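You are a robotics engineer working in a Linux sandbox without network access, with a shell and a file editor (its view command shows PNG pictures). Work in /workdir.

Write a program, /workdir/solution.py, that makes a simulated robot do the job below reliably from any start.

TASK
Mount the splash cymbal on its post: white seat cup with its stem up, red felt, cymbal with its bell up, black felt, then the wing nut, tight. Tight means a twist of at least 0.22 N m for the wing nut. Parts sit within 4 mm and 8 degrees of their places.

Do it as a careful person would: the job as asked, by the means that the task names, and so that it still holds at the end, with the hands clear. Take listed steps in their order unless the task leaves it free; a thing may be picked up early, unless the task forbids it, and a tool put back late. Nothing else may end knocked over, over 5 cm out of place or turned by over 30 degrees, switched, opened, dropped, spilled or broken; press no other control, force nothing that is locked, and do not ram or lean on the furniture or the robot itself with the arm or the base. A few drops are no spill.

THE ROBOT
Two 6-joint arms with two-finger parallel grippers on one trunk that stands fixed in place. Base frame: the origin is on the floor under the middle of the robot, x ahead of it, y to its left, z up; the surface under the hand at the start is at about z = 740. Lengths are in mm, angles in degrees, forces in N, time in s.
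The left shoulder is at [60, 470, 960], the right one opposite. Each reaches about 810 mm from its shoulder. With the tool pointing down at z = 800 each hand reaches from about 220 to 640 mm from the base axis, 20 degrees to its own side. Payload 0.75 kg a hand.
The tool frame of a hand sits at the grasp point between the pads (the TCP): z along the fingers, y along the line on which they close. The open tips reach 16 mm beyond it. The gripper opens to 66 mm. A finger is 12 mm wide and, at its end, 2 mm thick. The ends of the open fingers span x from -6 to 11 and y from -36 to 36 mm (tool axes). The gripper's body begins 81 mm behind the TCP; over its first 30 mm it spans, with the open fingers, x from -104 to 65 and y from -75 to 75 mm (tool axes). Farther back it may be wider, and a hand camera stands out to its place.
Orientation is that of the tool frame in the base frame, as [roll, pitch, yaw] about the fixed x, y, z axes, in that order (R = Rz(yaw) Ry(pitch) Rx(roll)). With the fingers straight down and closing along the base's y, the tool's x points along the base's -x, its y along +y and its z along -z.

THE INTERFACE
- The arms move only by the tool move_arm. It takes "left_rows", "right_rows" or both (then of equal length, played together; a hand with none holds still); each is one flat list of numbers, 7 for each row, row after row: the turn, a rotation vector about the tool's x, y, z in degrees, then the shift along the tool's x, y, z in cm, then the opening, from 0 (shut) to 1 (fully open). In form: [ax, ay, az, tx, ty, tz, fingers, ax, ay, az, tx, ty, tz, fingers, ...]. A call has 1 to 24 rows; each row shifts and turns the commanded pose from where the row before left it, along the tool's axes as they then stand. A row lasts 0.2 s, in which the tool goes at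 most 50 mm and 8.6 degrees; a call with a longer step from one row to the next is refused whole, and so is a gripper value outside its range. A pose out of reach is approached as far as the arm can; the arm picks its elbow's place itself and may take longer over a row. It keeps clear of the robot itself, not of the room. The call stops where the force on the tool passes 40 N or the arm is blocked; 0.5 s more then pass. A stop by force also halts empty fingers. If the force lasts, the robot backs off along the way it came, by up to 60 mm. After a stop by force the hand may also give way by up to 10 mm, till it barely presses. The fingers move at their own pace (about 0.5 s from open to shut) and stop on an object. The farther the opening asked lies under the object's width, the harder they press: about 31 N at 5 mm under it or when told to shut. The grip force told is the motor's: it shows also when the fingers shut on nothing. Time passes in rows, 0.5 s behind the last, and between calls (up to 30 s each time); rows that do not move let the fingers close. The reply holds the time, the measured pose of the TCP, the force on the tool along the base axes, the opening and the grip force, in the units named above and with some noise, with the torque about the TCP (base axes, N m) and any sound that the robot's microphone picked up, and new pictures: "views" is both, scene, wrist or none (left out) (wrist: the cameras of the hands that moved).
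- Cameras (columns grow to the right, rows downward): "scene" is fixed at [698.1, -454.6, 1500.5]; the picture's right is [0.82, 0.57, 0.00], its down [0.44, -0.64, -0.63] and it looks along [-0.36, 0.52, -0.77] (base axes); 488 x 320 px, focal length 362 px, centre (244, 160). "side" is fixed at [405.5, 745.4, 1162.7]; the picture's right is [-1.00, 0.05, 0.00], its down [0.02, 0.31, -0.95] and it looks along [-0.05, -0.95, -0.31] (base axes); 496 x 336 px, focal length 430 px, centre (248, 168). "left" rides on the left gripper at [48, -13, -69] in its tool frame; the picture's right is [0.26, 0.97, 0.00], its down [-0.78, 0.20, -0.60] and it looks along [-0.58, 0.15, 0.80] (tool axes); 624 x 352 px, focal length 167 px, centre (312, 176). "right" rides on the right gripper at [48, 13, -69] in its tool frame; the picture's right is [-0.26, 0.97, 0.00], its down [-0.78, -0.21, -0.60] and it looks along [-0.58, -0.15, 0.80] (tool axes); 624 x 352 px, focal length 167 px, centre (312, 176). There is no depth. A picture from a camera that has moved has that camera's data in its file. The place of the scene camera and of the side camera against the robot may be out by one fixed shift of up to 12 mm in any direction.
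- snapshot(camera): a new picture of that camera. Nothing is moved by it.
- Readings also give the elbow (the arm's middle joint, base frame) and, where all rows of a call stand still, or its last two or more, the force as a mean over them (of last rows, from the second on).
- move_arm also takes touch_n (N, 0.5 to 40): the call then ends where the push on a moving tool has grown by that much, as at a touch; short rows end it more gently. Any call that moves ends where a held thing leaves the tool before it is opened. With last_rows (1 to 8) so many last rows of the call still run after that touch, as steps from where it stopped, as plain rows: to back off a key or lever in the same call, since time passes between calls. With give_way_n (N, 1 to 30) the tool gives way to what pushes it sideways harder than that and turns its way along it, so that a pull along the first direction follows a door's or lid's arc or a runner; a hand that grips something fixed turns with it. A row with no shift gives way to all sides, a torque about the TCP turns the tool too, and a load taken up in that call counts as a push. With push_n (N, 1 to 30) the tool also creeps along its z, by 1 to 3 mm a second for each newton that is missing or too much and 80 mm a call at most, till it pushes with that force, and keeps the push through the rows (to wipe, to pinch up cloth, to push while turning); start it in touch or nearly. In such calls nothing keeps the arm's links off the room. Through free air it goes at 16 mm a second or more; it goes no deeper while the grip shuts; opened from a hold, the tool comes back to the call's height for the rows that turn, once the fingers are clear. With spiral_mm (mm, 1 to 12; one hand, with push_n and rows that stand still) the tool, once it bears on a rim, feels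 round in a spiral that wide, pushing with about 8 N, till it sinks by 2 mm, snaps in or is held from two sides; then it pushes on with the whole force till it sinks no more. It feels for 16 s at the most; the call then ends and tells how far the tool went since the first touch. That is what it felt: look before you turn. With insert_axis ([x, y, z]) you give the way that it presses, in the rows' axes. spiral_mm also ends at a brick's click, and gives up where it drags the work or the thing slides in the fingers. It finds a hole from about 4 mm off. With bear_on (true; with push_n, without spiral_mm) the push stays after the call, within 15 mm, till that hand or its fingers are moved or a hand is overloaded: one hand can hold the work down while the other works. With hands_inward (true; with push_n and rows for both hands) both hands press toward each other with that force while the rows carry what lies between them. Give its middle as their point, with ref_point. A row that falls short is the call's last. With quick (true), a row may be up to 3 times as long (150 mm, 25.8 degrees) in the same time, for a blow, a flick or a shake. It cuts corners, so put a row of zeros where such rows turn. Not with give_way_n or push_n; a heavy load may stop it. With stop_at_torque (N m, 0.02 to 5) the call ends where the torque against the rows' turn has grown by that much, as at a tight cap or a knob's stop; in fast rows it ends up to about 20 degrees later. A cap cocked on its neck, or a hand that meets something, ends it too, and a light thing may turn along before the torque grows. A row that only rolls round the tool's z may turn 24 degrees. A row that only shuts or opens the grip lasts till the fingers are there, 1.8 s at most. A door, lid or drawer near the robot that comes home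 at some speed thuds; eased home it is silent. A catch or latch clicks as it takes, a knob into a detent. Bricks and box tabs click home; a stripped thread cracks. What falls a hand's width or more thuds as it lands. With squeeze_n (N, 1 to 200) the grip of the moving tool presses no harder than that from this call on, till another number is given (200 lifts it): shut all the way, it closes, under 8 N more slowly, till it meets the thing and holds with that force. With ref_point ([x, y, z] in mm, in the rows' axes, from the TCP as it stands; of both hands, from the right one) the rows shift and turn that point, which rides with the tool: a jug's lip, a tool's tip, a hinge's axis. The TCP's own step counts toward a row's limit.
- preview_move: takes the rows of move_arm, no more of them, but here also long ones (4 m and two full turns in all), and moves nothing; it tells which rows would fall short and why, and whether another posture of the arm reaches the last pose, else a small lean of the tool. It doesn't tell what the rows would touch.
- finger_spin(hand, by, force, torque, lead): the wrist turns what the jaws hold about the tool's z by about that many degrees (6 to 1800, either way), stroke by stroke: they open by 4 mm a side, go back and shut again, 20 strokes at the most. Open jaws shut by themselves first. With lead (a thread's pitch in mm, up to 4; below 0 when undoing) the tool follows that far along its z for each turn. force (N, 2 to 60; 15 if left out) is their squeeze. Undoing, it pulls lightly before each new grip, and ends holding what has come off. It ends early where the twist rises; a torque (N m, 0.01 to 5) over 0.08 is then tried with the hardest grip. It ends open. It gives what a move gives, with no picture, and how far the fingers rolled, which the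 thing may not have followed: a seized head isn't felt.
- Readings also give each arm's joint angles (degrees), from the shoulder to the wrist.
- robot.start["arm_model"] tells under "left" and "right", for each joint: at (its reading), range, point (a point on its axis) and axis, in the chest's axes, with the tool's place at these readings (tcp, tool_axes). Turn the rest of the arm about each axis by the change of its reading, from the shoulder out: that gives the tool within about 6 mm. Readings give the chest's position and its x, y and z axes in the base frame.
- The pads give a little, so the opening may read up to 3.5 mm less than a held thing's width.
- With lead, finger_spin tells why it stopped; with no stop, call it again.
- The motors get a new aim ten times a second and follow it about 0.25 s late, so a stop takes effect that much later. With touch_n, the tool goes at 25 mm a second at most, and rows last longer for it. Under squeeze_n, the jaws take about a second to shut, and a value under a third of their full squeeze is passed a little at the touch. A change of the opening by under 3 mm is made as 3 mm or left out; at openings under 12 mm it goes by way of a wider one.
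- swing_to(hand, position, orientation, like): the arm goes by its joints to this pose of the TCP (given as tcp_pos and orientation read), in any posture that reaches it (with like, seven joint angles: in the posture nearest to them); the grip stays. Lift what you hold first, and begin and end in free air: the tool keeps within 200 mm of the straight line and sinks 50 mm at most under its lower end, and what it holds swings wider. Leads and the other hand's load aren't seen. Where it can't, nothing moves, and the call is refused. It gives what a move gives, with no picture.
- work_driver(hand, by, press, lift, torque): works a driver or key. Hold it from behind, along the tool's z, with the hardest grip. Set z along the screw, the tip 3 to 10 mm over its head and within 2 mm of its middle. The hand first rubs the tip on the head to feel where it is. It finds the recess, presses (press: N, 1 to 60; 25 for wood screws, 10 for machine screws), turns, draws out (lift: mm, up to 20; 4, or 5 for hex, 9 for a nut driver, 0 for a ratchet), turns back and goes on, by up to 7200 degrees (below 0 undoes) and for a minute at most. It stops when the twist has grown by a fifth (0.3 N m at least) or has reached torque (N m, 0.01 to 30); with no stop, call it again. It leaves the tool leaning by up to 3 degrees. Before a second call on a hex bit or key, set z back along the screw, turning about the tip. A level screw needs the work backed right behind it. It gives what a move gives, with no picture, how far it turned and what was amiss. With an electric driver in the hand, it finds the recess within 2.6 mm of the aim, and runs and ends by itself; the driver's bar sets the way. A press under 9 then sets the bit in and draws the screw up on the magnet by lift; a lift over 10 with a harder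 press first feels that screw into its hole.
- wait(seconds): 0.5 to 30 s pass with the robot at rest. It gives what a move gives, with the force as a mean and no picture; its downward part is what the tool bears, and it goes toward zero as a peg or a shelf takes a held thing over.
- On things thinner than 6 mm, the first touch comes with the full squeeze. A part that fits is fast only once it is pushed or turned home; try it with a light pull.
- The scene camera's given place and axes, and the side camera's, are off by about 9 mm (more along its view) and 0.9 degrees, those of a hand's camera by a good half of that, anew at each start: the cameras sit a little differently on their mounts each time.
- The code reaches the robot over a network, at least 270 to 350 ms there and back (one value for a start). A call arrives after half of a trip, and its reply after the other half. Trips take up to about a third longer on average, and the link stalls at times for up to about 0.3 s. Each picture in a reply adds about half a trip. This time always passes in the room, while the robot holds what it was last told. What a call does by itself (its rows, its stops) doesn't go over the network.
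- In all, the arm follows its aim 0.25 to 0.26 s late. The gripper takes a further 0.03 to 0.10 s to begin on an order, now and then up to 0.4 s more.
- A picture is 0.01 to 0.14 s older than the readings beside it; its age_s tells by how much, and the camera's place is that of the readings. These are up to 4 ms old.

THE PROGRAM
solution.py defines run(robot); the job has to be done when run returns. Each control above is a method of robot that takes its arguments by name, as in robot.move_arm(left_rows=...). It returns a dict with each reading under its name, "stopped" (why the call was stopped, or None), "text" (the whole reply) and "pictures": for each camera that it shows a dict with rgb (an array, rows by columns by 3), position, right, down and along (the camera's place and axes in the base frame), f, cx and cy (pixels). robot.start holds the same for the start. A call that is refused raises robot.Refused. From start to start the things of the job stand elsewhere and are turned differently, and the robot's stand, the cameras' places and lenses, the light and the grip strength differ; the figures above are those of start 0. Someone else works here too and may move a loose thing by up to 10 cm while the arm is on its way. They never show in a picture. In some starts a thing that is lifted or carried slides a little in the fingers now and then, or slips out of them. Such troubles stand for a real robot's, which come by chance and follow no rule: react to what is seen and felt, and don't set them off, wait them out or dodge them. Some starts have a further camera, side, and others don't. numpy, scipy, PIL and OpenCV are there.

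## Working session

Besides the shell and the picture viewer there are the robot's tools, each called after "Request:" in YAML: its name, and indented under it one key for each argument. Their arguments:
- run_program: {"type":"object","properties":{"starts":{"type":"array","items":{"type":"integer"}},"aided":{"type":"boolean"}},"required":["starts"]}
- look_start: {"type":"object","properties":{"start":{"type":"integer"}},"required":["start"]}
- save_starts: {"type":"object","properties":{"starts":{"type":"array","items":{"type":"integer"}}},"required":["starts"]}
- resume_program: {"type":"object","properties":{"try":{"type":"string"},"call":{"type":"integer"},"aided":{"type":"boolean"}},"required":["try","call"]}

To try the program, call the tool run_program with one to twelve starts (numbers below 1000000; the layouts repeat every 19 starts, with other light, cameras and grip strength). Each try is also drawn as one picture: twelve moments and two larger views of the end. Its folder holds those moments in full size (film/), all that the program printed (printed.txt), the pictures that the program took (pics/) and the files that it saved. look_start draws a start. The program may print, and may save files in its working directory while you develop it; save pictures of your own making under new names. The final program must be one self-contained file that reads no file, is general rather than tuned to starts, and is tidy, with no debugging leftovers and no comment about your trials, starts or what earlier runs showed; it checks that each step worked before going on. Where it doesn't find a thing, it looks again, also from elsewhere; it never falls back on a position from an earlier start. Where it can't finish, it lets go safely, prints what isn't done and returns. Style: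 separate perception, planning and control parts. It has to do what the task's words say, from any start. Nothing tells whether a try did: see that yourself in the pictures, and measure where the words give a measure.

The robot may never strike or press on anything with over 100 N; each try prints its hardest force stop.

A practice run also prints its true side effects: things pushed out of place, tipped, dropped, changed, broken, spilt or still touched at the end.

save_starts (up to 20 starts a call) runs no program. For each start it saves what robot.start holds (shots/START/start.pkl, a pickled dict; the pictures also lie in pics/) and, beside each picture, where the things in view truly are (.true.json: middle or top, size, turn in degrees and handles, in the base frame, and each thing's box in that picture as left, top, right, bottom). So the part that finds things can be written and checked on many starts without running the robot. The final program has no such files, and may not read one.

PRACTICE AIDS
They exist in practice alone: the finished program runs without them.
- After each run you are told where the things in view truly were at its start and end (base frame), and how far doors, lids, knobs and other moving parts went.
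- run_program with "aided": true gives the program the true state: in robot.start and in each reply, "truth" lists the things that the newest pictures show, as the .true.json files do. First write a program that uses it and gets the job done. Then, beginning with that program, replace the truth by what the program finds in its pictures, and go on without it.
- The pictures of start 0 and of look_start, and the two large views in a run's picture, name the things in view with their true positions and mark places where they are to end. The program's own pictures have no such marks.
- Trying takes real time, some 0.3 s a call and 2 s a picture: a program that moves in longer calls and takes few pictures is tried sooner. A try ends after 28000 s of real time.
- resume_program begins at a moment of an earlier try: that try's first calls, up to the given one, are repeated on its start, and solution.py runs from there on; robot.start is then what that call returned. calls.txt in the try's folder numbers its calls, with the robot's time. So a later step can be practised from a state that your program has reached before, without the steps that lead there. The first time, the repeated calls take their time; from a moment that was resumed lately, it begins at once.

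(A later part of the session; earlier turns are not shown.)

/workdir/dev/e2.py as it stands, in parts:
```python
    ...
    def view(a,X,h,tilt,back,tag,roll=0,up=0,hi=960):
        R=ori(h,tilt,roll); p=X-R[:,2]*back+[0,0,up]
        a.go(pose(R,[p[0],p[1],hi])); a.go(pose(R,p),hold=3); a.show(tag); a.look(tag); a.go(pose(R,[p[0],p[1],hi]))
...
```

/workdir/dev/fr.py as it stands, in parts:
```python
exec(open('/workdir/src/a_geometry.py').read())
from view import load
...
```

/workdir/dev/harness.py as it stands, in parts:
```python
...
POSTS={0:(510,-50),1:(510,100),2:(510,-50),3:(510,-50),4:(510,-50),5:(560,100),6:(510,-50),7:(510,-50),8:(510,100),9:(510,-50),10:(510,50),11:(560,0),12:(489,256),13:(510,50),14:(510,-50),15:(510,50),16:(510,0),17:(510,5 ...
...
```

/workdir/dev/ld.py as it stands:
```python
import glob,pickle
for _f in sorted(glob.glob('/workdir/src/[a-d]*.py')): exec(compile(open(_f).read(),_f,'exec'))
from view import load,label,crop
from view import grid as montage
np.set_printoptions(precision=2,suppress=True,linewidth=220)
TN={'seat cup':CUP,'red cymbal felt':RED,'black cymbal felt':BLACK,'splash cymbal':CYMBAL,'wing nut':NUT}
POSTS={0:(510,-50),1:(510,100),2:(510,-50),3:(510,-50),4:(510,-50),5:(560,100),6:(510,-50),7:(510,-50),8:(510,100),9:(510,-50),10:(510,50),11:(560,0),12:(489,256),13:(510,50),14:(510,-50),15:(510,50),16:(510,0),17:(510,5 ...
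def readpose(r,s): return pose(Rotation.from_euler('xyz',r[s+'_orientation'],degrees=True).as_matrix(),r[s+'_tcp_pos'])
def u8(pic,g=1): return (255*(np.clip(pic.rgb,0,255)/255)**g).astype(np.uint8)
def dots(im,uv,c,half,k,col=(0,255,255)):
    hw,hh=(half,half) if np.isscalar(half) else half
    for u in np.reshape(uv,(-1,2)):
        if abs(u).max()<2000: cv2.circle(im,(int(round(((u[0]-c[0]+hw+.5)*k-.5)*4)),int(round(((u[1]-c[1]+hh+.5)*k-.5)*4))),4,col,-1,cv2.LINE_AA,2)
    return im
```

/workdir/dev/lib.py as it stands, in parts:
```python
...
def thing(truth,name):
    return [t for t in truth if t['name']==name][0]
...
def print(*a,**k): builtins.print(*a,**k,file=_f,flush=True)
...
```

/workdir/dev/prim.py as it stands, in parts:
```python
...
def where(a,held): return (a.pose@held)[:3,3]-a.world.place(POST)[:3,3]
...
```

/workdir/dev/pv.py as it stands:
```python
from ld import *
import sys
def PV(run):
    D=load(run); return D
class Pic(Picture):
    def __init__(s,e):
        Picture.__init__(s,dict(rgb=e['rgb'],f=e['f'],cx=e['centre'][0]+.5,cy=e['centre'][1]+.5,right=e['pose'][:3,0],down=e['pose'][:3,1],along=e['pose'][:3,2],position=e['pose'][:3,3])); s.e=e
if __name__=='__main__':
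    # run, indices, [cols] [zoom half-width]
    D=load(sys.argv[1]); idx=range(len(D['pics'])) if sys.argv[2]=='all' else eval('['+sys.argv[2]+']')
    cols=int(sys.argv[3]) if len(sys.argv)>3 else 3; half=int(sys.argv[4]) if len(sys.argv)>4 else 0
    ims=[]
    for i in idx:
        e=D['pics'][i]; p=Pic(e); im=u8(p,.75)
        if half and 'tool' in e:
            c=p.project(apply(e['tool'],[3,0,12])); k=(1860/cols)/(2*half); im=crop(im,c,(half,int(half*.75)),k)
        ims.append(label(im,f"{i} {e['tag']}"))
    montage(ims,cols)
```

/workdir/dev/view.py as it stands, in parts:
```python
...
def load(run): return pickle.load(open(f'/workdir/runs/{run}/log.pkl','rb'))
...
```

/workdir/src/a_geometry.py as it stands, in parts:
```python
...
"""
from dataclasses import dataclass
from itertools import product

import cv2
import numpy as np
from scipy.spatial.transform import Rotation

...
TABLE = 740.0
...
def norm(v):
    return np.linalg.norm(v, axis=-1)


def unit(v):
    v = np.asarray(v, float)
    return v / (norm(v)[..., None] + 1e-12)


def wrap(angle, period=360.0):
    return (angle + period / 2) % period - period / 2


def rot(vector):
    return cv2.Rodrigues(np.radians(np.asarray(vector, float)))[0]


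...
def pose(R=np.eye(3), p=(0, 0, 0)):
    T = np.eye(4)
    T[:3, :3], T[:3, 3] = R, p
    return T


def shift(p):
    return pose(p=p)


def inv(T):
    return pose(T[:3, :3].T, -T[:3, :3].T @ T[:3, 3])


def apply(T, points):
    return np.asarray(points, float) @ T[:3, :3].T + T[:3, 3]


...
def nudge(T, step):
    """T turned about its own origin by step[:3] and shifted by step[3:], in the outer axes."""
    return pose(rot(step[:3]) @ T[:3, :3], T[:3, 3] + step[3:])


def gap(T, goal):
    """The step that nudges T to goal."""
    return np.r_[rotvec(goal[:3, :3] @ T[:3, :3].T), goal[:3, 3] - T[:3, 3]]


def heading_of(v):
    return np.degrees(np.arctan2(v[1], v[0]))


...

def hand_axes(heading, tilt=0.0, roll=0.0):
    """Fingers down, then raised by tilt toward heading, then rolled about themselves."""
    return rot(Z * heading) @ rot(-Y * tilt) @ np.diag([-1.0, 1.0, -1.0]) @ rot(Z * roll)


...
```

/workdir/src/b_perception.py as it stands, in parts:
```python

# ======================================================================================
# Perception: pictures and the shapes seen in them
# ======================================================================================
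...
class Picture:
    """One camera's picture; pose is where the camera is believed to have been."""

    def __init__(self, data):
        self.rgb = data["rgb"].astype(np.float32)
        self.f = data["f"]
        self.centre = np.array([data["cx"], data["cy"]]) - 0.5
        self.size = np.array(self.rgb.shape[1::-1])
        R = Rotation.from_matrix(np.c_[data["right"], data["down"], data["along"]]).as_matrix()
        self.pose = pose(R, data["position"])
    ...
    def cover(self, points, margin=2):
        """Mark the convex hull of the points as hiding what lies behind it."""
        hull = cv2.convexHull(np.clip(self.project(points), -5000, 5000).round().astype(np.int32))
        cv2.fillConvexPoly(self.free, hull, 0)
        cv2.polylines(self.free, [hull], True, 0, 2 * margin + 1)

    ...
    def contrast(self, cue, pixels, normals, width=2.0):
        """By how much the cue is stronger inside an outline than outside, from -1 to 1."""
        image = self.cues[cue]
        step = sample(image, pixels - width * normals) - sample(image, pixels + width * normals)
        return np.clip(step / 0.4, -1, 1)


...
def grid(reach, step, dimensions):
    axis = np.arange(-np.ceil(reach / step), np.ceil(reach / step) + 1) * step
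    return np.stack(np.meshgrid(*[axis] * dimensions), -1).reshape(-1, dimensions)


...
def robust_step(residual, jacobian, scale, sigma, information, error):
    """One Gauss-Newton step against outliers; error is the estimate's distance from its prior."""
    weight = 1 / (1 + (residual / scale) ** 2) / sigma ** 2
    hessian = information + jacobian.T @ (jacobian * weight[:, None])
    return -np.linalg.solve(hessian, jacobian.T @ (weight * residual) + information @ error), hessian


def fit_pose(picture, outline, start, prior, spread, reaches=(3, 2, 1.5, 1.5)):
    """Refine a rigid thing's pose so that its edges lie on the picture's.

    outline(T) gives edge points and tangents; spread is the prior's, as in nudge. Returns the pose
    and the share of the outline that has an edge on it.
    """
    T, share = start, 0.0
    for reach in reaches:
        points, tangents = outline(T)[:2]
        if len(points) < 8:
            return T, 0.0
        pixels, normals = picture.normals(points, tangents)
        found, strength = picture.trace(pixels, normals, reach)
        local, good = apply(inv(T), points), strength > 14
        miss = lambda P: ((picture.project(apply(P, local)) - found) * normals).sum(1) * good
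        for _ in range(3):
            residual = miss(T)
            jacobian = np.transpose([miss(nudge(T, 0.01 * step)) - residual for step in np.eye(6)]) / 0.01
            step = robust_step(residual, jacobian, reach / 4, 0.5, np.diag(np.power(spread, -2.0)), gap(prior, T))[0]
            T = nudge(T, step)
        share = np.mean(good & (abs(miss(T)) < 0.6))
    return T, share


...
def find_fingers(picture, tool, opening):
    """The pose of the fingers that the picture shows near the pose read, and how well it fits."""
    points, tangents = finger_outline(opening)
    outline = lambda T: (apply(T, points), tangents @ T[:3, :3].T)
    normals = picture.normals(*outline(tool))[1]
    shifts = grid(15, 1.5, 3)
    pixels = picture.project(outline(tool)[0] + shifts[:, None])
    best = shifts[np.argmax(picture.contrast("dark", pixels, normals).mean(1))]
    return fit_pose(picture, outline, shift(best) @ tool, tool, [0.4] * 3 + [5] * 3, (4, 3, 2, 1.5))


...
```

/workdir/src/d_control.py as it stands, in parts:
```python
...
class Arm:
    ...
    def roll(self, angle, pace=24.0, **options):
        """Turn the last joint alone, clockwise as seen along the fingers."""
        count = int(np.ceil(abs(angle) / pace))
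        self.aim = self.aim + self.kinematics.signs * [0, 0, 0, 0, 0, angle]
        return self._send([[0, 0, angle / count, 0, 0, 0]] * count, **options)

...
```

View /workdir/v/a.png

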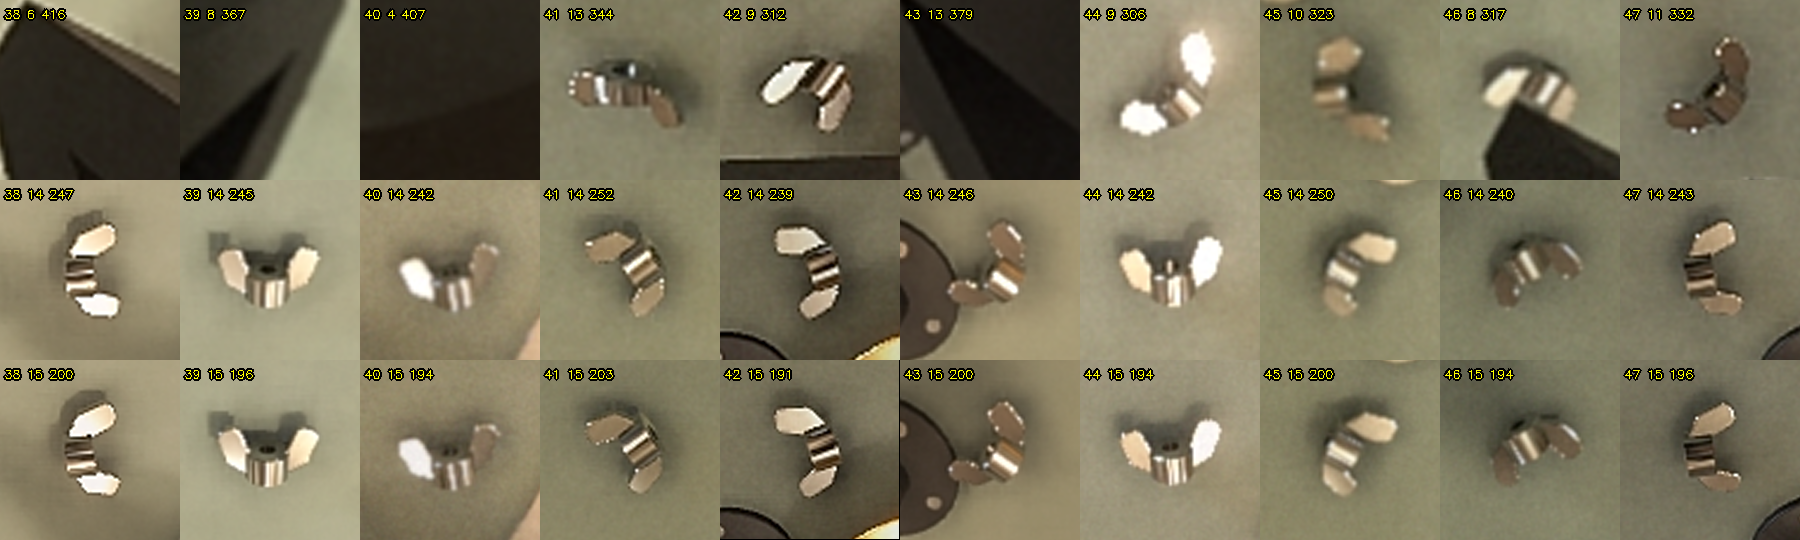

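```bash
cd /workdir; cp -r src src_old; python - <<'E'
s=open('src/a_geometry.py').read()
s=s.replace('''from dataclasses import dataclass
from itertools import product
''','''from dataclasses import dataclass
from functools import cached_property
from itertools import product
''').replace("from scipy.spatial.transform","from scipy.spatial import ConvexHull\nfrom scipy.spatial.transform")
s=s.replace('''def hand_axes(''','''def grid(reach, step, axes):
    """Shifts along the given axes, up to reach either way."""
    steps = np.arange(-np.ceil(reach / step), np.ceil(reach / step) + 1) * step
    return np.stack(np.meshgrid(*[steps] * len(axes)), -1).reshape(-1, len(axes)) @ np.array(axes)


def ring(radius, z=0.0, count=48):
    angles = np.arange(count) * 2 * np.pi / count
    return np.c_[radius * np.cos(angles), radius * np.sin(angles), np.full(count, float(z))]


def along_loop(corners, spacing):
    """Evenly spaced points round a closed polygon, and its direction at each."""
    sides = np.roll(corners, -1, 0) - corners
    ends = np.cumsum(norm(sides))
    count = max(8, int(ends[-1] / spacing))
    at = (np.arange(count) + 0.5) * ends[-1] / count
    side = np.searchsorted(ends, at)
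    tangents = unit(sides[side])
    return corners[side] + sides[side] - (ends[side] - at)[:, None] * tangents, tangents


def hand_axes(''')
open('src/a_geometry.py','w').write(s)
E
cat > src/b1_shapes.py <<'E'


# ======================================================================================
# Perception: the shapes of the things
# ======================================================================================

POST, CUP, RED, CYMBAL, BLACK, NUT = "post", "seat cup", "red felt", "cymbal", "black felt", "wing nut"
FELTS = (RED, BLACK)
FELT_WIDTH = 37.4
ROD_TOP = 118.0
# Heights of the undersides over the table: of the cymbal on its rest, and of the parts on the post.
ON_REST = 44.0
SEATS = {CUP: 70.0, RED: 77.6, CYMBAL: 71.8, BLACK: 92.0, NUT: 103.5}


class Shape:
    """A thing of convex pieces, with its origin in the middle of its underside and z along its hole.

    The outlines of the pieces and the closed lines show as edges; plain pieces only hide things.
    cue names the colour that sets the thing off from the table.
    """

    def __init__(self, cue, pieces, lines=(), plain=()):
        self.cue, self.pieces, self.lines = cue, pieces, list(lines)
        self.solids = [np.unique(ConvexHull(piece).equations.round(3), axis=0) for piece in (*pieces, *plain)]
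        self.columns = [(norm(piece[:, :2]).max(), piece[:, 2].max()) for piece in (*pieces, *plain)]
        self.corners = np.vstack([*pieces, *plain])
        self.radius, self.height = np.max(self.columns, axis=0)
        self.middle = Z * np.vstack(pieces)[:, 2].max() / 2

    def blocks(self, starts, ends):
        """Which of the straight ways from starts to ends pass through the thing."""
        blocked = np.zeros(len(starts), bool)
        for planes in self.solids:
            a, b = (points @ planes[:, :3].T + planes[:, 3] + 0.15 for points in (starts, ends))
            cut = a / np.where(a == b, 1e-9, a - b)
            enter = np.where(a > 0, np.where(b < 0, cut, 2), 0).max(1)
            blocked |= enter < np.where((a <= 0) & (b > 0), cut, 1).min(1)
        return blocked

    def outline(self, eye):
        """The edge points seen from the eye, their tangents, and which of them bound the thing."""
        sight = unit(self.middle - eye)
        right = unit(np.cross(sight, Z + 0.01 * X))
        loops = []
        for piece in self.pieces:
            seen = (piece - eye) @ np.c_[right, np.cross(sight, right), sight]
            flat = (500 * seen[:, :2] / np.maximum(seen[:, 2:], 1)).astype(np.float32)
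            loops.append(piece[cv2.convexHull(flat, clockwise=True, returnPoints=False)[:, 0]])
        edges = [along_loop(loop, 1.6 + self.radius / 40) for loop in loops + self.lines]
        points, tangents = (np.vstack(part) for part in zip(*edges))
        outer = np.arange(len(points)) < sum(len(edge[0]) for edge in edges[:len(loops)])
        visible = ~self.blocks(points, eye[None])
        bounding = outer & ~self.blocks(points, 2 * points - eye)
        return points[visible], tangents[visible], bounding[visible]

    def resting(self, tip):
        """The thing's pose when it is tipped about x and lies with its middle over the origin."""
        R = rot(X * tip)
        return pose(R, np.r_[-(R @ self.middle)[:2], -(self.corners @ R[2]).min()])


def lathe(*profile):
    return np.vstack([ring(radius, z, 120 if radius > 35 else 48) for radius, z in profile])


def cylinder(radius, foot, top):
    return lathe((radius, foot), (radius, top))


def felt_shape(cue, width=FELT_WIDTH):
    """A felt, pressed to an oval of this width along y."""
    squash = np.array([(FELT_WIDTH / width) ** 0.0, width / FELT_WIDTH, 1])
    return Shape(cue, [cylinder(FELT_WIDTH / 2, 0, 12) * squash], [ring(6.8, z) * squash for z in (0, 12)])


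def nut_shape():
    wing = np.array([(10.3, 0, 3), (20, 0, 8.5), (23.5, 0, 20), (22, 0, 24.5), (17, 0, 25), (14.5, 0, 24), (10, 0, 14)])
    faces = [[wing * [side, 1, 1] + Y * y for y in (-2.5, 2.5)] for side in (1, -1)]
    return Shape("chrome", [cylinder(10.5, 0, 14), *map(np.vstack, faces)],
                 [*faces[0], *faces[1], *(ring(radius, z) for radius in (4, 10.5) for z in (0, 14))])


SHAPES = {
    POST: Shape("dark", [cylinder(41.9, 0, 4.7)],
                plain=[cylinder(15, 4.7, 21), cylinder(12.5, 21, 69.9), cylinder(4.2, 70, ROD_TOP)]),
    CUP: Shape("white", [cylinder(20, 0, 7.4), lathe((5.8, 7.4), (5.8, 30.5), (4.8, 32))], [ring(4.1, 32)]),
    RED: felt_shape("red"),
    BLACK: felt_shape("dark"),
    CYMBAL: Shape("gold", [lathe((76, 0), (76, 0.7), (30, 8.5)), lathe((30, 8.5), (24, 16), (20, 20))]),
    NUT: nut_shape(),
}
# The angle by which a part is tipped when it lies on its side.
TIPPED = {CUP: 121, RED: 90, BLACK: 90, NUT: 90}


def upright(T):
    return T[2, 2] > 0.9


def attitudes(name, fallen):
    """The poses in which a thing may rest with its middle over the table's origin."""
    shape = SHAPES[name]
    turned = lambda tip, angles: [pose(rot(Z * angle), Z * TABLE) @ shape.resting(tip) for angle in angles]
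    if name == NUT:
        return turned(90, range(0, 360, 10)) + turned(0, range(0, 180, 10))
    if name == CYMBAL:
        return [shift(Z * (TABLE + height)) for height in (ON_REST, 0)[:1 + fallen]]
    return turned(0, [0]) + (turned(TIPPED[name], range(0, 360, 12)) if fallen and name != POST else [])
E
cat > src/b2_pictures.py <<'E'


# ======================================================================================
# Perception: pictures, and finding shapes in them
# ======================================================================================

def sample(image, pixels, method=cv2.INTER_LINEAR):
    rows = pixels.reshape(-1, pixels.shape[-2], 2).astype(np.float32)
    values = [cv2.remap(image, part, None, method, borderMode=cv2.BORDER_REPLICATE)
              for part in np.array_split(rows, 1 + len(rows) // 30000)]
    return np.concatenate(values).reshape(pixels.shape[:-1] + image.shape[2:])


class Picture:
    """One camera's picture; pose is where the camera is believed to have been."""

    def __init__(self, data):
        self.rgb = data["rgb"].astype(np.float32)
        self.f = data["f"]
        self.centre = np.array([data["cx"], data["cy"]]) - 0.5
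        self.size = np.array(self.rgb.shape[1::-1])
        R = Rotation.from_matrix(np.c_[data["right"], data["down"], data["along"]]).as_matrix()
        self.pose = pose(R, data["position"])
        self.free = np.ones(self.rgb.shape[:2], np.uint8)
        self.smooth = cv2.GaussianBlur(self.rgb, (0, 0), 0.8)
        r, g, b = np.moveaxis(np.log(self.smooth + 10), 2, 0)
        glare = np.clip((self.smooth.min(2) - 190) / 40, 0, 1)
        self.cues = {"red": r - g, "dark": -g, "white": 2.5 * r - g, "gold": 2.2 * r - g - 0.6 * b,
                     "chrome": 4 * (r - g) + 0.6 * glare}

    @cached_property
    def grain(self):
        """Cosine and sine of twice the angle of the edges' normals, fading where there is no edge."""
        dx, dy = (cv2.Sobel(np.sqrt(self.smooth), -1, *order, scale=1 / 8) for order in ((1, 0), (0, 1)))
        xx, yy, xy = (dx * dx).sum(2), (dy * dy).sum(2), (dx * dy).sum(2)
        return np.dstack([xx - yy, 2 * xy]) / (xx + yy + 0.08)[..., None]

    def project(self, points, camera=None):
        local = apply(inv(self.pose if camera is None else camera), points)
        return self.centre + self.f * local[..., :2] / np.maximum(local[..., 2:], 1e-3)

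    def pixel_size(self, point):
        """How many mm a pixel covers at the point."""
        return max(apply(inv(self.pose), point)[2], 30) / self.f

    def shows(self, pixels, border=3):
        inside = ((pixels >= border) & (pixels < self.size - 1 - border)).all(-1)
        u, v = np.moveaxis(np.clip(np.round(pixels), 0, self.size - 1).astype(int), -1, 0)
        return inside & (self.free[v, u] > 0)

    def cover(self, points, margin=2):
        """Mark the convex hull of the points as hiding what lies behind it."""
        hull = cv2.convexHull(np.clip(self.project(points), -5000, 5000).round().astype(np.int32))
        cv2.fillConvexPoly(self.free, hull, 0)
        cv2.polylines(self.free, [hull], True, 0, 2 * margin + 1)

    def outline(self, shape, T, others=()):
        """The edges of a thing at pose T, without what the hand or others (shape, pose) hide."""
        eye = self.pose[:3, 3]
        points, tangents, bounding = shape.outline(apply(inv(T), eye))
        points, tangents = apply(T, points), tangents @ T[:3, :3].T
        keep = self.shows(self.project(points))
        for other, place in others:
            if norm(place[:2, 3] - T[:2, 3]) < 260:
                keep[keep] = ~other.blocks(apply(inv(place), points[keep]), apply(inv(place), eye[None]))
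        return points[keep], tangents[keep], bounding[keep]

    def normals(self, points, tangents):
        """The pixels of points on an edge, and the edge's outward normals there."""
        pixels = self.project(points)
        along = unit(self.project(points + 0.05 * tangents) - pixels)
        return pixels, np.c_[-along[:, 1], along[:, 0]]

    def trace(self, pixels, normals, reach):
        """The strongest edge near each pixel along its normal: where it is, and whether there is one."""
        steps = np.arange(-reach - 1, reach + 1.01, 0.25)
        line = pixels[:, None] + steps[:, None] * normals[:, None]
        across = np.c_[-normals[:, 1], normals[:, 0]][:, None]
        colours = sum(sample(self.rgb, line + k * across, cv2.INTER_CUBIC) for k in (-0.7, 0, 0.7)) / 3
        slope, steps = norm(colours[:, 6:] - colours[:, :-6]), steps[4:-4]
        before, middle, after = slope[:, :-2], slope[:, 1:-1], slope[:, 2:]
        peaks = (middle >= before) & (middle > after)
        best = np.arange(len(pixels)), np.argmax(peaks * middle * np.exp(-0.5 * (steps / reach) ** 2), 1)
        bend = np.minimum(before[best] - 2 * middle[best] + after[best], -1e-6)
        offset = steps[best[1]] + np.clip(0.125 * (before[best] - after[best]) / bend, -0.2, 0.2)
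        return pixels + offset[:, None] * normals, peaks.any(1) & (middle[best] > 14)

    def contrast(self, cue, pixels, normals, width=2.0):
        """By how much the cue is stronger inside an outline than outside, from -1 to 1."""
        image = self.cues[cue]
        step = sample(image, pixels - width * normals) - sample(image, pixels + width * normals)
        return np.clip(step / 0.4, -1, 1)

    def likeness(self, cue, outline, shifts):
        """How well the outline, moved by each of the shifts, agrees with the edges and colours; 1 at best."""
        points, tangents, bounding = outline
        normals = self.normals(points, tangents)[1]
        pixels = self.project(points + shifts[:, None])
        shown = self.shows(pixels)
        doubled = np.c_[normals[:, 0] ** 2 - normals[:, 1] ** 2, 2 * normals[:, 0] * normals[:, 1]]
        edges = ((sample(self.grain, pixels) * doubled).sum(2) * shown).mean(1)
        if cue is None or not bounding.any():
            return edges
        colours = self.contrast(cue, pixels[:, bounding], normals[bounding]) * shown[:, bounding]
        return (edges + colours.mean(1)) / 2


def best_match(picture, shape, poses, shifts, others=(), coloured=True):
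    """The likeness and the pose of the best of all poses and shifts; None if too little is in view."""
    matches = []
    for T in poses:
        outline = picture.outline(shape, T, others)
        if outline[2].sum() >= 24:
            scores = picture.likeness(shape.cue if coloured else None, outline, shifts)
            matches.append((scores.max(), shift(shifts[np.argmax(scores)]) @ T))
    return max(matches, key=lambda match: match[0], default=None)


def robust_step(residual, jacobian, scale, sigma, information, error):
    """One Gauss-Newton step against outliers; error is the estimate's distance from its prior."""
    weight = 1 / (1 + (residual / scale) ** 2) / sigma ** 2
    hessian = information + jacobian.T @ (jacobian * weight[:, None])
    return -np.linalg.solve(hessian, jacobian.T @ (weight * residual) + information @ error), hessian


def fit_pose(picture, outline, start, prior, spread, axes=np.eye(3), reaches=(3, 2, 1.5, 1.5)):
    """Refine a rigid thing's pose so that its edges lie on the picture's.

    outline(T) gives edge points and tangents; spread is the prior's, in turns about and shifts along
    the given axes. Returns the pose and the share of the outline that has an edge on it.
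    """
    frame = np.kron(np.eye(2), axes)
    information = frame @ np.diag(np.power(spread, -2.0)) @ frame.T
    T, share = start, 0.0
    for reach in reaches:
        points, tangents = outline(T)[:2]
        if len(points) < 8:
            return T, 0.0
        pixels, normals = picture.normals(points, tangents)
        found, good = picture.trace(pixels, normals, reach)
        local = apply(inv(T), points)
        miss = lambda P: ((picture.project(apply(P, local)) - found) * normals).sum(1) * good
        for _ in range(3):
            residual = miss(T)
            jacobian = np.transpose([miss(nudge(T, 0.01 * step)) - residual for step in np.eye(6)]) / 0.01
            T = nudge(T, robust_step(residual, jacobian, reach / 4, 0.5, information, gap(prior, T))[0])
        share = np.mean(good & (abs(miss(T)) < 0.6))
    return T, share


def likely_spots(picture, name, places, count):
    """Those of the places (x, y) at which a blob of the thing's size and colour stands out most."""
    shape = SHAPES[name]
    height = TABLE + shape.middle[2] * 0.7 + ON_REST * (name == CYMBAL)
    inner = np.vstack([ring(shape.radius * k, 0, 8) for k in (0.45, 0.75)])
    outer = ring(shape.radius * 1.15 + 9, 0, 12)
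    pixels = picture.project(np.c_[places, np.full(len(places), height)][:, None] + np.vstack([inner, outer]))
    values = sample(picture.cues[shape.cue], pixels)
    around = np.sort(values[:, len(inner):], axis=1)[:, 8:9]
    scores = np.tanh((values[:, :len(inner)] - around) / 0.4).mean(1) * (picture.shows(pixels).mean(1) > 0.7)
    spots = []
    while len(spots) < count and scores.max() > 0.1:
        spots.append(places[np.argmax(scores)])
        scores[norm(places - spots[-1]) < shape.radius + 10] = 0
    return spots


def rest_match(picture, name, poses, reach, others):
    """The likeness and pose of a thing that rests within reach of one of the poses; None if out of view."""
    shape, step = SHAPES[name], picture.pixel_size(poses[0][:3, 3])
    match = best_match(picture, shape, poses, grid(reach, max(step, reach / 9), (X, Y)), others)
    if match is None:
        return None
    T = match[1]
    spin = 8 if name == NUT or not upright(T) else 0.01
    T = fit_pose(picture, lambda P: picture.outline(shape, P, others), T, T, [0.01, 0.01, spin, 5, 5, 0.01])[0]
    return best_match(picture, shape, [T], np.zeros((1, 3)), others)


def search(picture, name, places, others, fallen):
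    """The likeness and pose of what looks most like the thing at the places (x, y); None if nothing does."""
    matches = [rest_match(picture, name, [shift([*spot, 0]) @ T for T in attitudes(name, fallen)], 12, others)
               for spot in likely_spots(picture, name, places, 3)]
    return max(filter(None, matches), key=lambda match: match[0], default=None)


# ======================================================================================
# Perception: the fingers
# ======================================================================================

# Corners of one finger in the tool frame, with y measured from its pad.
FINGER_EDGES = [((8.0, 0.1, 16.1), (-1.65, 0.0, 16.0), np.linspace(0.2, 0.8, 6)),
                ((-1.65, 0.0, 16.0), (-18.1, 4.55, -30.0), np.linspace(0.08, 1, 20)),
                ((13.0, 12.35, -8.0), (8.0, 1.95, 16.1), np.linspace(0, 0.92, 20))]
FINGER_HULLS = [[(8, 0, 16), (8, 2, 16), (-1.7, 0, 16), (-1.7, 2, 16), (-28, 7, -58), (20, 7, -45),
                 (16, 19, -23), (-25, 40, -50)],
                [(21, 6, -30), (21, 41, -42), (19, 30, -30), (27, 6, -50), (27, 42, -50), (-28, 7, -60), (-28, 42, -60),
                 (24, 6, -70), (24, 42, -70)]]


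def both_fingers(points, opening):
    points = np.add(points, Y * opening / 2)
    return points, points * [1, -1, 1]


def finger_outline(opening):
    points = np.vstack([np.add(a, np.outer(t, np.subtract(b, a))) for a, b, t in FINGER_EDGES])
    tangents = np.vstack([np.tile(unit(np.subtract(b, a)), (len(t), 1)) for a, b, t in FINGER_EDGES])
    return np.vstack(both_fingers(points, opening)), np.vstack([tangents, tangents * [-1, 1, -1]])


def find_fingers(picture, tool, opening):
    """The pose of the fingers that the picture shows near the pose read, and how well it fits."""
    points, tangents = finger_outline(opening)
    outline = lambda T: (apply(T, points), tangents @ T[:3, :3].T)
    normals = picture.normals(*outline(tool))[1]
    shifts = grid(15, 1.5, (X, Y, Z))
    pixels = picture.project(outline(tool)[0] + shifts[:, None])
    best = shifts[np.argmax(picture.contrast("dark", pixels, normals).mean(1))]
    return fit_pose(picture, outline, shift(best) @ tool, tool, [0.4] * 3 + [5] * 3, reaches=(4, 3, 2, 1.5))


def cover_fingers(picture, tool, opening):
    for hull in FINGER_HULLS:
        for finger in both_fingers(hull, opening):
            picture.cover(apply(tool, finger))
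E
python - <<'E'
s=open('/workdir/src_old/b_perception.py').read()
i=s.index('# ======================================================================================\n# Perception: where the hands')
open('/workdir/src/b3_world.py','w').write('\n\n'+s[i:])
E
rm src/b_perception.py; cat > dev/t2.py <<'E'
from pv import *
import time
places=grid(500,5,np.eye(2))+[480,0]; places=places[(places[:,0]>260)&(places[:,0]<700)]
res={n:[] for n in SHAPES}; t0=time.time()
for s in range(38,48):
    D=load(f'023_start{s}')
    for i,e in enumerate(D['pics']):
        if e['tag'] not in ('survey','nut'): continue
        p=Pic(e); cover_fingers(p,e['tool'],e['opening'])
        true={n:np.array([*POSTS[s%19],742] if n==POST else e['truth'][n]['centre'],float) for n in SHAPES}
        for n in SHAPES:
            if n==NUT and i%2: continue
            m=search(p,n,places,[],False)
            vis=p.shows(p.project(true[n]+ring(SHAPES[n].radius,0,12))).mean()
            if m: res[n].append((s,i,m[0],norm(apply(m[1],SHAPES[n].middle)[:2]-true[n][:2]),vis,p.pixel_size(true[n]),*apply(m[1],SHAPES[n].middle)[:2],wrap(heading_of(m[1][:3,0])-e['truth'][NUT]['yaw']) if upright(m[1])==False else 999))
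pickle.dump(res,open('/tmp/res.pkl','wb')); print(time.time()-t0)
for n,r in res.items():
    r=np.array(r); ok=r[:,3]<15
    print(n,'hits',ok.sum(),np.percentile(r[ok,2],[0,5,25,50,100]),'false',(~ok).sum(),np.sort(r[~ok,2])[-5:],'missed visible',((~ok)&(r[:,4]>.99)&(r[:,5]<2.6)).sum())
r=np.array(res[NUT]); ok=r[:,3]<15; print(r[ok][:,8].round(0)); print(r[~ok][np.argsort(-r[~ok,2])[:5]])
E
cd dev; python t2.py
```

```text
108.1139235496521
post hits 90 [0.52 0.84 0.93 0.97 0.99] false 40 [0.55 0.57 0.62 0.64 0.69] missed visible 0
seat cup hits 60 [0.57 0.63 0.74 0.87 0.97] false 70 [0.85 0.86 0.88 0.89 0.94] missed visible 28
red felt hits 82 [0.32 0.93 0.95 0.96 0.98] false 48 [0.56 0.56 0.56 0.56 0.57] missed visible 0
black felt hits 69 [0.89 0.9  0.95 0.96 0.98] false 61 [0.97 0.97 0.97 0.97 0.97] missed visible 18
cymbal hits 67 [0.3  0.67 0.81 0.88 0.94] false 63 [0.29 0.3  0.31 0.32 0.38] missed visible 0
wing nut hits 1 [0.57 0.57 0.57 0.57 0.57] false 69 [0.66 0.67 0.67 0.68 0.72] missed visible 45
[-2.]
[[  41.      4.      0.72  149.98    0.      1.46  510.1  -314.9   999.  ]
 [  43.     14.      0.68  216.69    1.      1.48  529.86  -51.58  153.72]
 [  45.     16.      0.67  239.42    1.      0.87  583.13 -127.3   -96.2 ]
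 [  42.      8.      0.67  184.23    1.      1.85  583.6  -133.65  -68.68]
 [  44.     14.      0.66  171.41    1.      1.45  538.94 -193.31  999.  ]]
```

```bash
cd /workdir; ls -la . src dev runs | head -150; wc -l src/*.py
```

```text
.:
total 104
drwxr-xr-x 10 agent agent  4096 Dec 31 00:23 .
drwxr-xr-x 22 root  root   4096 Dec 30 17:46 ..
-rwxr-xr-x  1 agent agent   217 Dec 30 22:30 d.sh
drwxr-xr-x  2 agent agent  4096 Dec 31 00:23 dev
-rwxr-xr-x  1 agent agent   164 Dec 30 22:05 mk.sh
drwxr-xr-x  2 agent agent  4096 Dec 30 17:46 pics
-rw-r--r--  1 agent agent  1529 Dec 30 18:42 postpos.py
-rw-r--r--  1 agent agent   402 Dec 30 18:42 posts.json
drwxr-xr-x 35 agent agent  4096 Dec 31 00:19 runs
drwxr-xr-x 21 agent agent  4096 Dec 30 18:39 shots
-rw-r--r--  1 agent agent 42454 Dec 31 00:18 solution.py
drwxr-xr-x  2 agent agent  4096 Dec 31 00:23 src
drwxr-xr-x  2 agent agent  4096 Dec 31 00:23 src_old
drwxr-xr-x  3 agent agent  4096 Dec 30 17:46 start0
-rw-r--r--  1 agent agent   598 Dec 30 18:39 survey.py
drwxr-xr-x  2 agent agent  4096 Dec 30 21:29 v

dev:
total 148
drwxr-xr-x  2 agent agent 4096 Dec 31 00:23 .
drwxr-xr-x 10 agent agent 4096 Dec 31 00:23 ..
-rw-r--r--  1 agent agent 4163 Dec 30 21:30 cal1.py
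-rw-r--r--  1 agent agent 2585 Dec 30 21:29 cal2.py
-rw-r--r--  1 agent agent 2843 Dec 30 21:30 cal3.py
-rw-r--r--  1 agent agent  916 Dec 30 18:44 e1.py
-rw-r--r--  1 agent agent 2217 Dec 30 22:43 e10.py
-rw-r--r--  1 agent agent 1090 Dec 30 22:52 e11.py
-rw-r--r--  1 agent agent 2830 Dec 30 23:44 e12.py
-rw-r--r--  1 agent agent 3120 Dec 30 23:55 e13.py
-rw-r--r--  1 agent agent 1193 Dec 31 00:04 e14.py
-rw-r--r--  1 agent agent  811 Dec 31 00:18 e15.py
-rw-r--r--  1 agent agent 1234 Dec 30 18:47 e2.py
-rw-r--r--  1 agent agent  680 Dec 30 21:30 e3.py
-rw-r--r--  1 agent agent 1595 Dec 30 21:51 e4.py
-rw-r--r--  1 agent agent 1950 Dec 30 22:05 e5.py
-rw-r--r--  1 agent agent 2019 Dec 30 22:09 e6.py
-rw-r--r--  1 agent agent 2723 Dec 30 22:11 e7.py
-rw-r--r--  1 agent agent 1311 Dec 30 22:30 e8.py
-rw-r--r--  1 agent agent 1475 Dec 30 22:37 e9.py
-rw-r--r--  1 agent agent 4009 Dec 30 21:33 fing.py
-rw-r--r--  1 agent agent 2626 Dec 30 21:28 fit.py
-rw-r--r--  1 agent agent 1076 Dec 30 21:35 fr.py
-rw-r--r--  1 agent agent  842 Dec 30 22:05 fr2.py
-rw-r--r--  1 agent agent 3855 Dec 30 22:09 harness.py
-rw-r--r--  1 agent agent 1076 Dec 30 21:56 ld.py
-rw-r--r--  1 agent agent 3748 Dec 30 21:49 lib.py
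-rw-r--r--  1 agent agent 1067 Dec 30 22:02 m1.py
-rw-r--r--  1 agent agent  574 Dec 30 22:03 m2.py
-rw-r--r--  1 agent agent 1435 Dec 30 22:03 m3.py
-rw-r--r--  1 agent agent 7050 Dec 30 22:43 prim.py
-rw-r--r--  1 agent agent  872 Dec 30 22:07 pv.py
-rw-r--r--  1 agent agent 1750 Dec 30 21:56 t1.py
-rw-r--r--  1 agent agent 1290 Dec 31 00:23 t2.py
-rw-r--r--  1 agent agent 1151 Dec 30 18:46 view.py

runs:
total 140
drwxr-xr-x 35 agent agent 4096 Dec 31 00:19 .
drwxr-xr-x 10 agent agent 4096 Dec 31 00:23 ..
drwxr-xr-x  4 agent agent 4096 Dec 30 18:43 002_start0
drwxr-xr-x  4 agent agent 4096 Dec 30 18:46 003_start0
drwxr-xr-x  4 agent agent 4096 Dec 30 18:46 003_start10
drwxr-xr-x  4 agent agent 4096 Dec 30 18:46 003_start6
drwxr-xr-x  4 agent agent 4096 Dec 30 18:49 004_start10
drwxr-xr-x  4 agent agent 4096 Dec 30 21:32 005_start5
drwxr-xr-x  4 agent agent 4096 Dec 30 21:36 006_start0
drwxr-xr-x  4 agent agent 4096 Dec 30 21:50 007_start0
drwxr-xr-x  4 agent agent 4096 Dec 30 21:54 008_start0
drwxr-xr-x  4 agent agent 4096 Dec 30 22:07 009_start10
drwxr-xr-x  4 agent agent 4096 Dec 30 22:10 010_start10
drwxr-xr-x  4 agent agent 4096 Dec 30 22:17 011_start10
drwxr-xr-x  4 agent agent 4096 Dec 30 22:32 012_start10
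drwxr-xr-x  4 agent agent 4096 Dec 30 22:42 013_start10
drwxr-xr-x  4 agent agent 4096 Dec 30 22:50 014_start29
drwxr-xr-x  4 agent agent 4096 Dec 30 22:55 015_start10
drwxr-xr-x  4 agent agent 4096 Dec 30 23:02 016_start29
drwxr-xr-x  4 agent agent 4096 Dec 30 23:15 017_start29
drwxr-xr-x  4 agent agent 4096 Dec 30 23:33 018_start29
drwxr-xr-x  4 agent agent 4096 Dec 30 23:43 019_start29
drwxr-xr-x  4 agent agent 4096 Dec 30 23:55 020_start29
drwxr-xr-x  4 agent agent 4096 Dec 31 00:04 021_start29
drwxr-xr-x  4 agent agent 4096 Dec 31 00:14 022_start29
drwxr-xr-x  4 agent agent 4096 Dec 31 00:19 023_start38
drwxr-xr-x  4 agent agent 4096 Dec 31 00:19 023_start39
drwxr-xr-x  4 agent agent 4096 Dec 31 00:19 023_start40
drwxr-xr-x  4 agent agent 4096 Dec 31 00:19 023_start41
drwxr-xr-x  4 agent agent 4096 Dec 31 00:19 023_start42
drwxr-xr-x  4 agent agent 4096 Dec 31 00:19 023_start43
drwxr-xr-x  4 agent agent 4096 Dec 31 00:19 023_start44
drwxr-xr-x  4 agent agent 4096 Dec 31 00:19 023_start45
drwxr-xr-x  4 agent agent 4096 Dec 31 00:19 023_start46
drwxr-xr-x  4 agent agent 4096 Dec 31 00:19 023_start47

src:
total 56
drwxr-xr-x  2 agent agent  4096 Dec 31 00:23 .
drwxr-xr-x 10 agent agent  4096 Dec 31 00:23 ..
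-rw-r--r--  1 agent agent  6383 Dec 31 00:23 a_geometry.py
-rw-r--r--  1 agent agent  5163 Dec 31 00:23 b1_shapes.py
-rw-r--r--  1 agent agent 11981 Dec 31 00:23 b2_pictures.py
-rw-r--r--  1 agent agent  8556 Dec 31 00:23 b3_world.py
-rw-r--r--  1 agent agent  5733 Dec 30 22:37 d_control.py
  179 src/a_geometry.py
  109 src/b1_shapes.py
  226 src/b2_pictures.py
  156 src/b3_world.py
  125 src/d_control.py
  795 total
```

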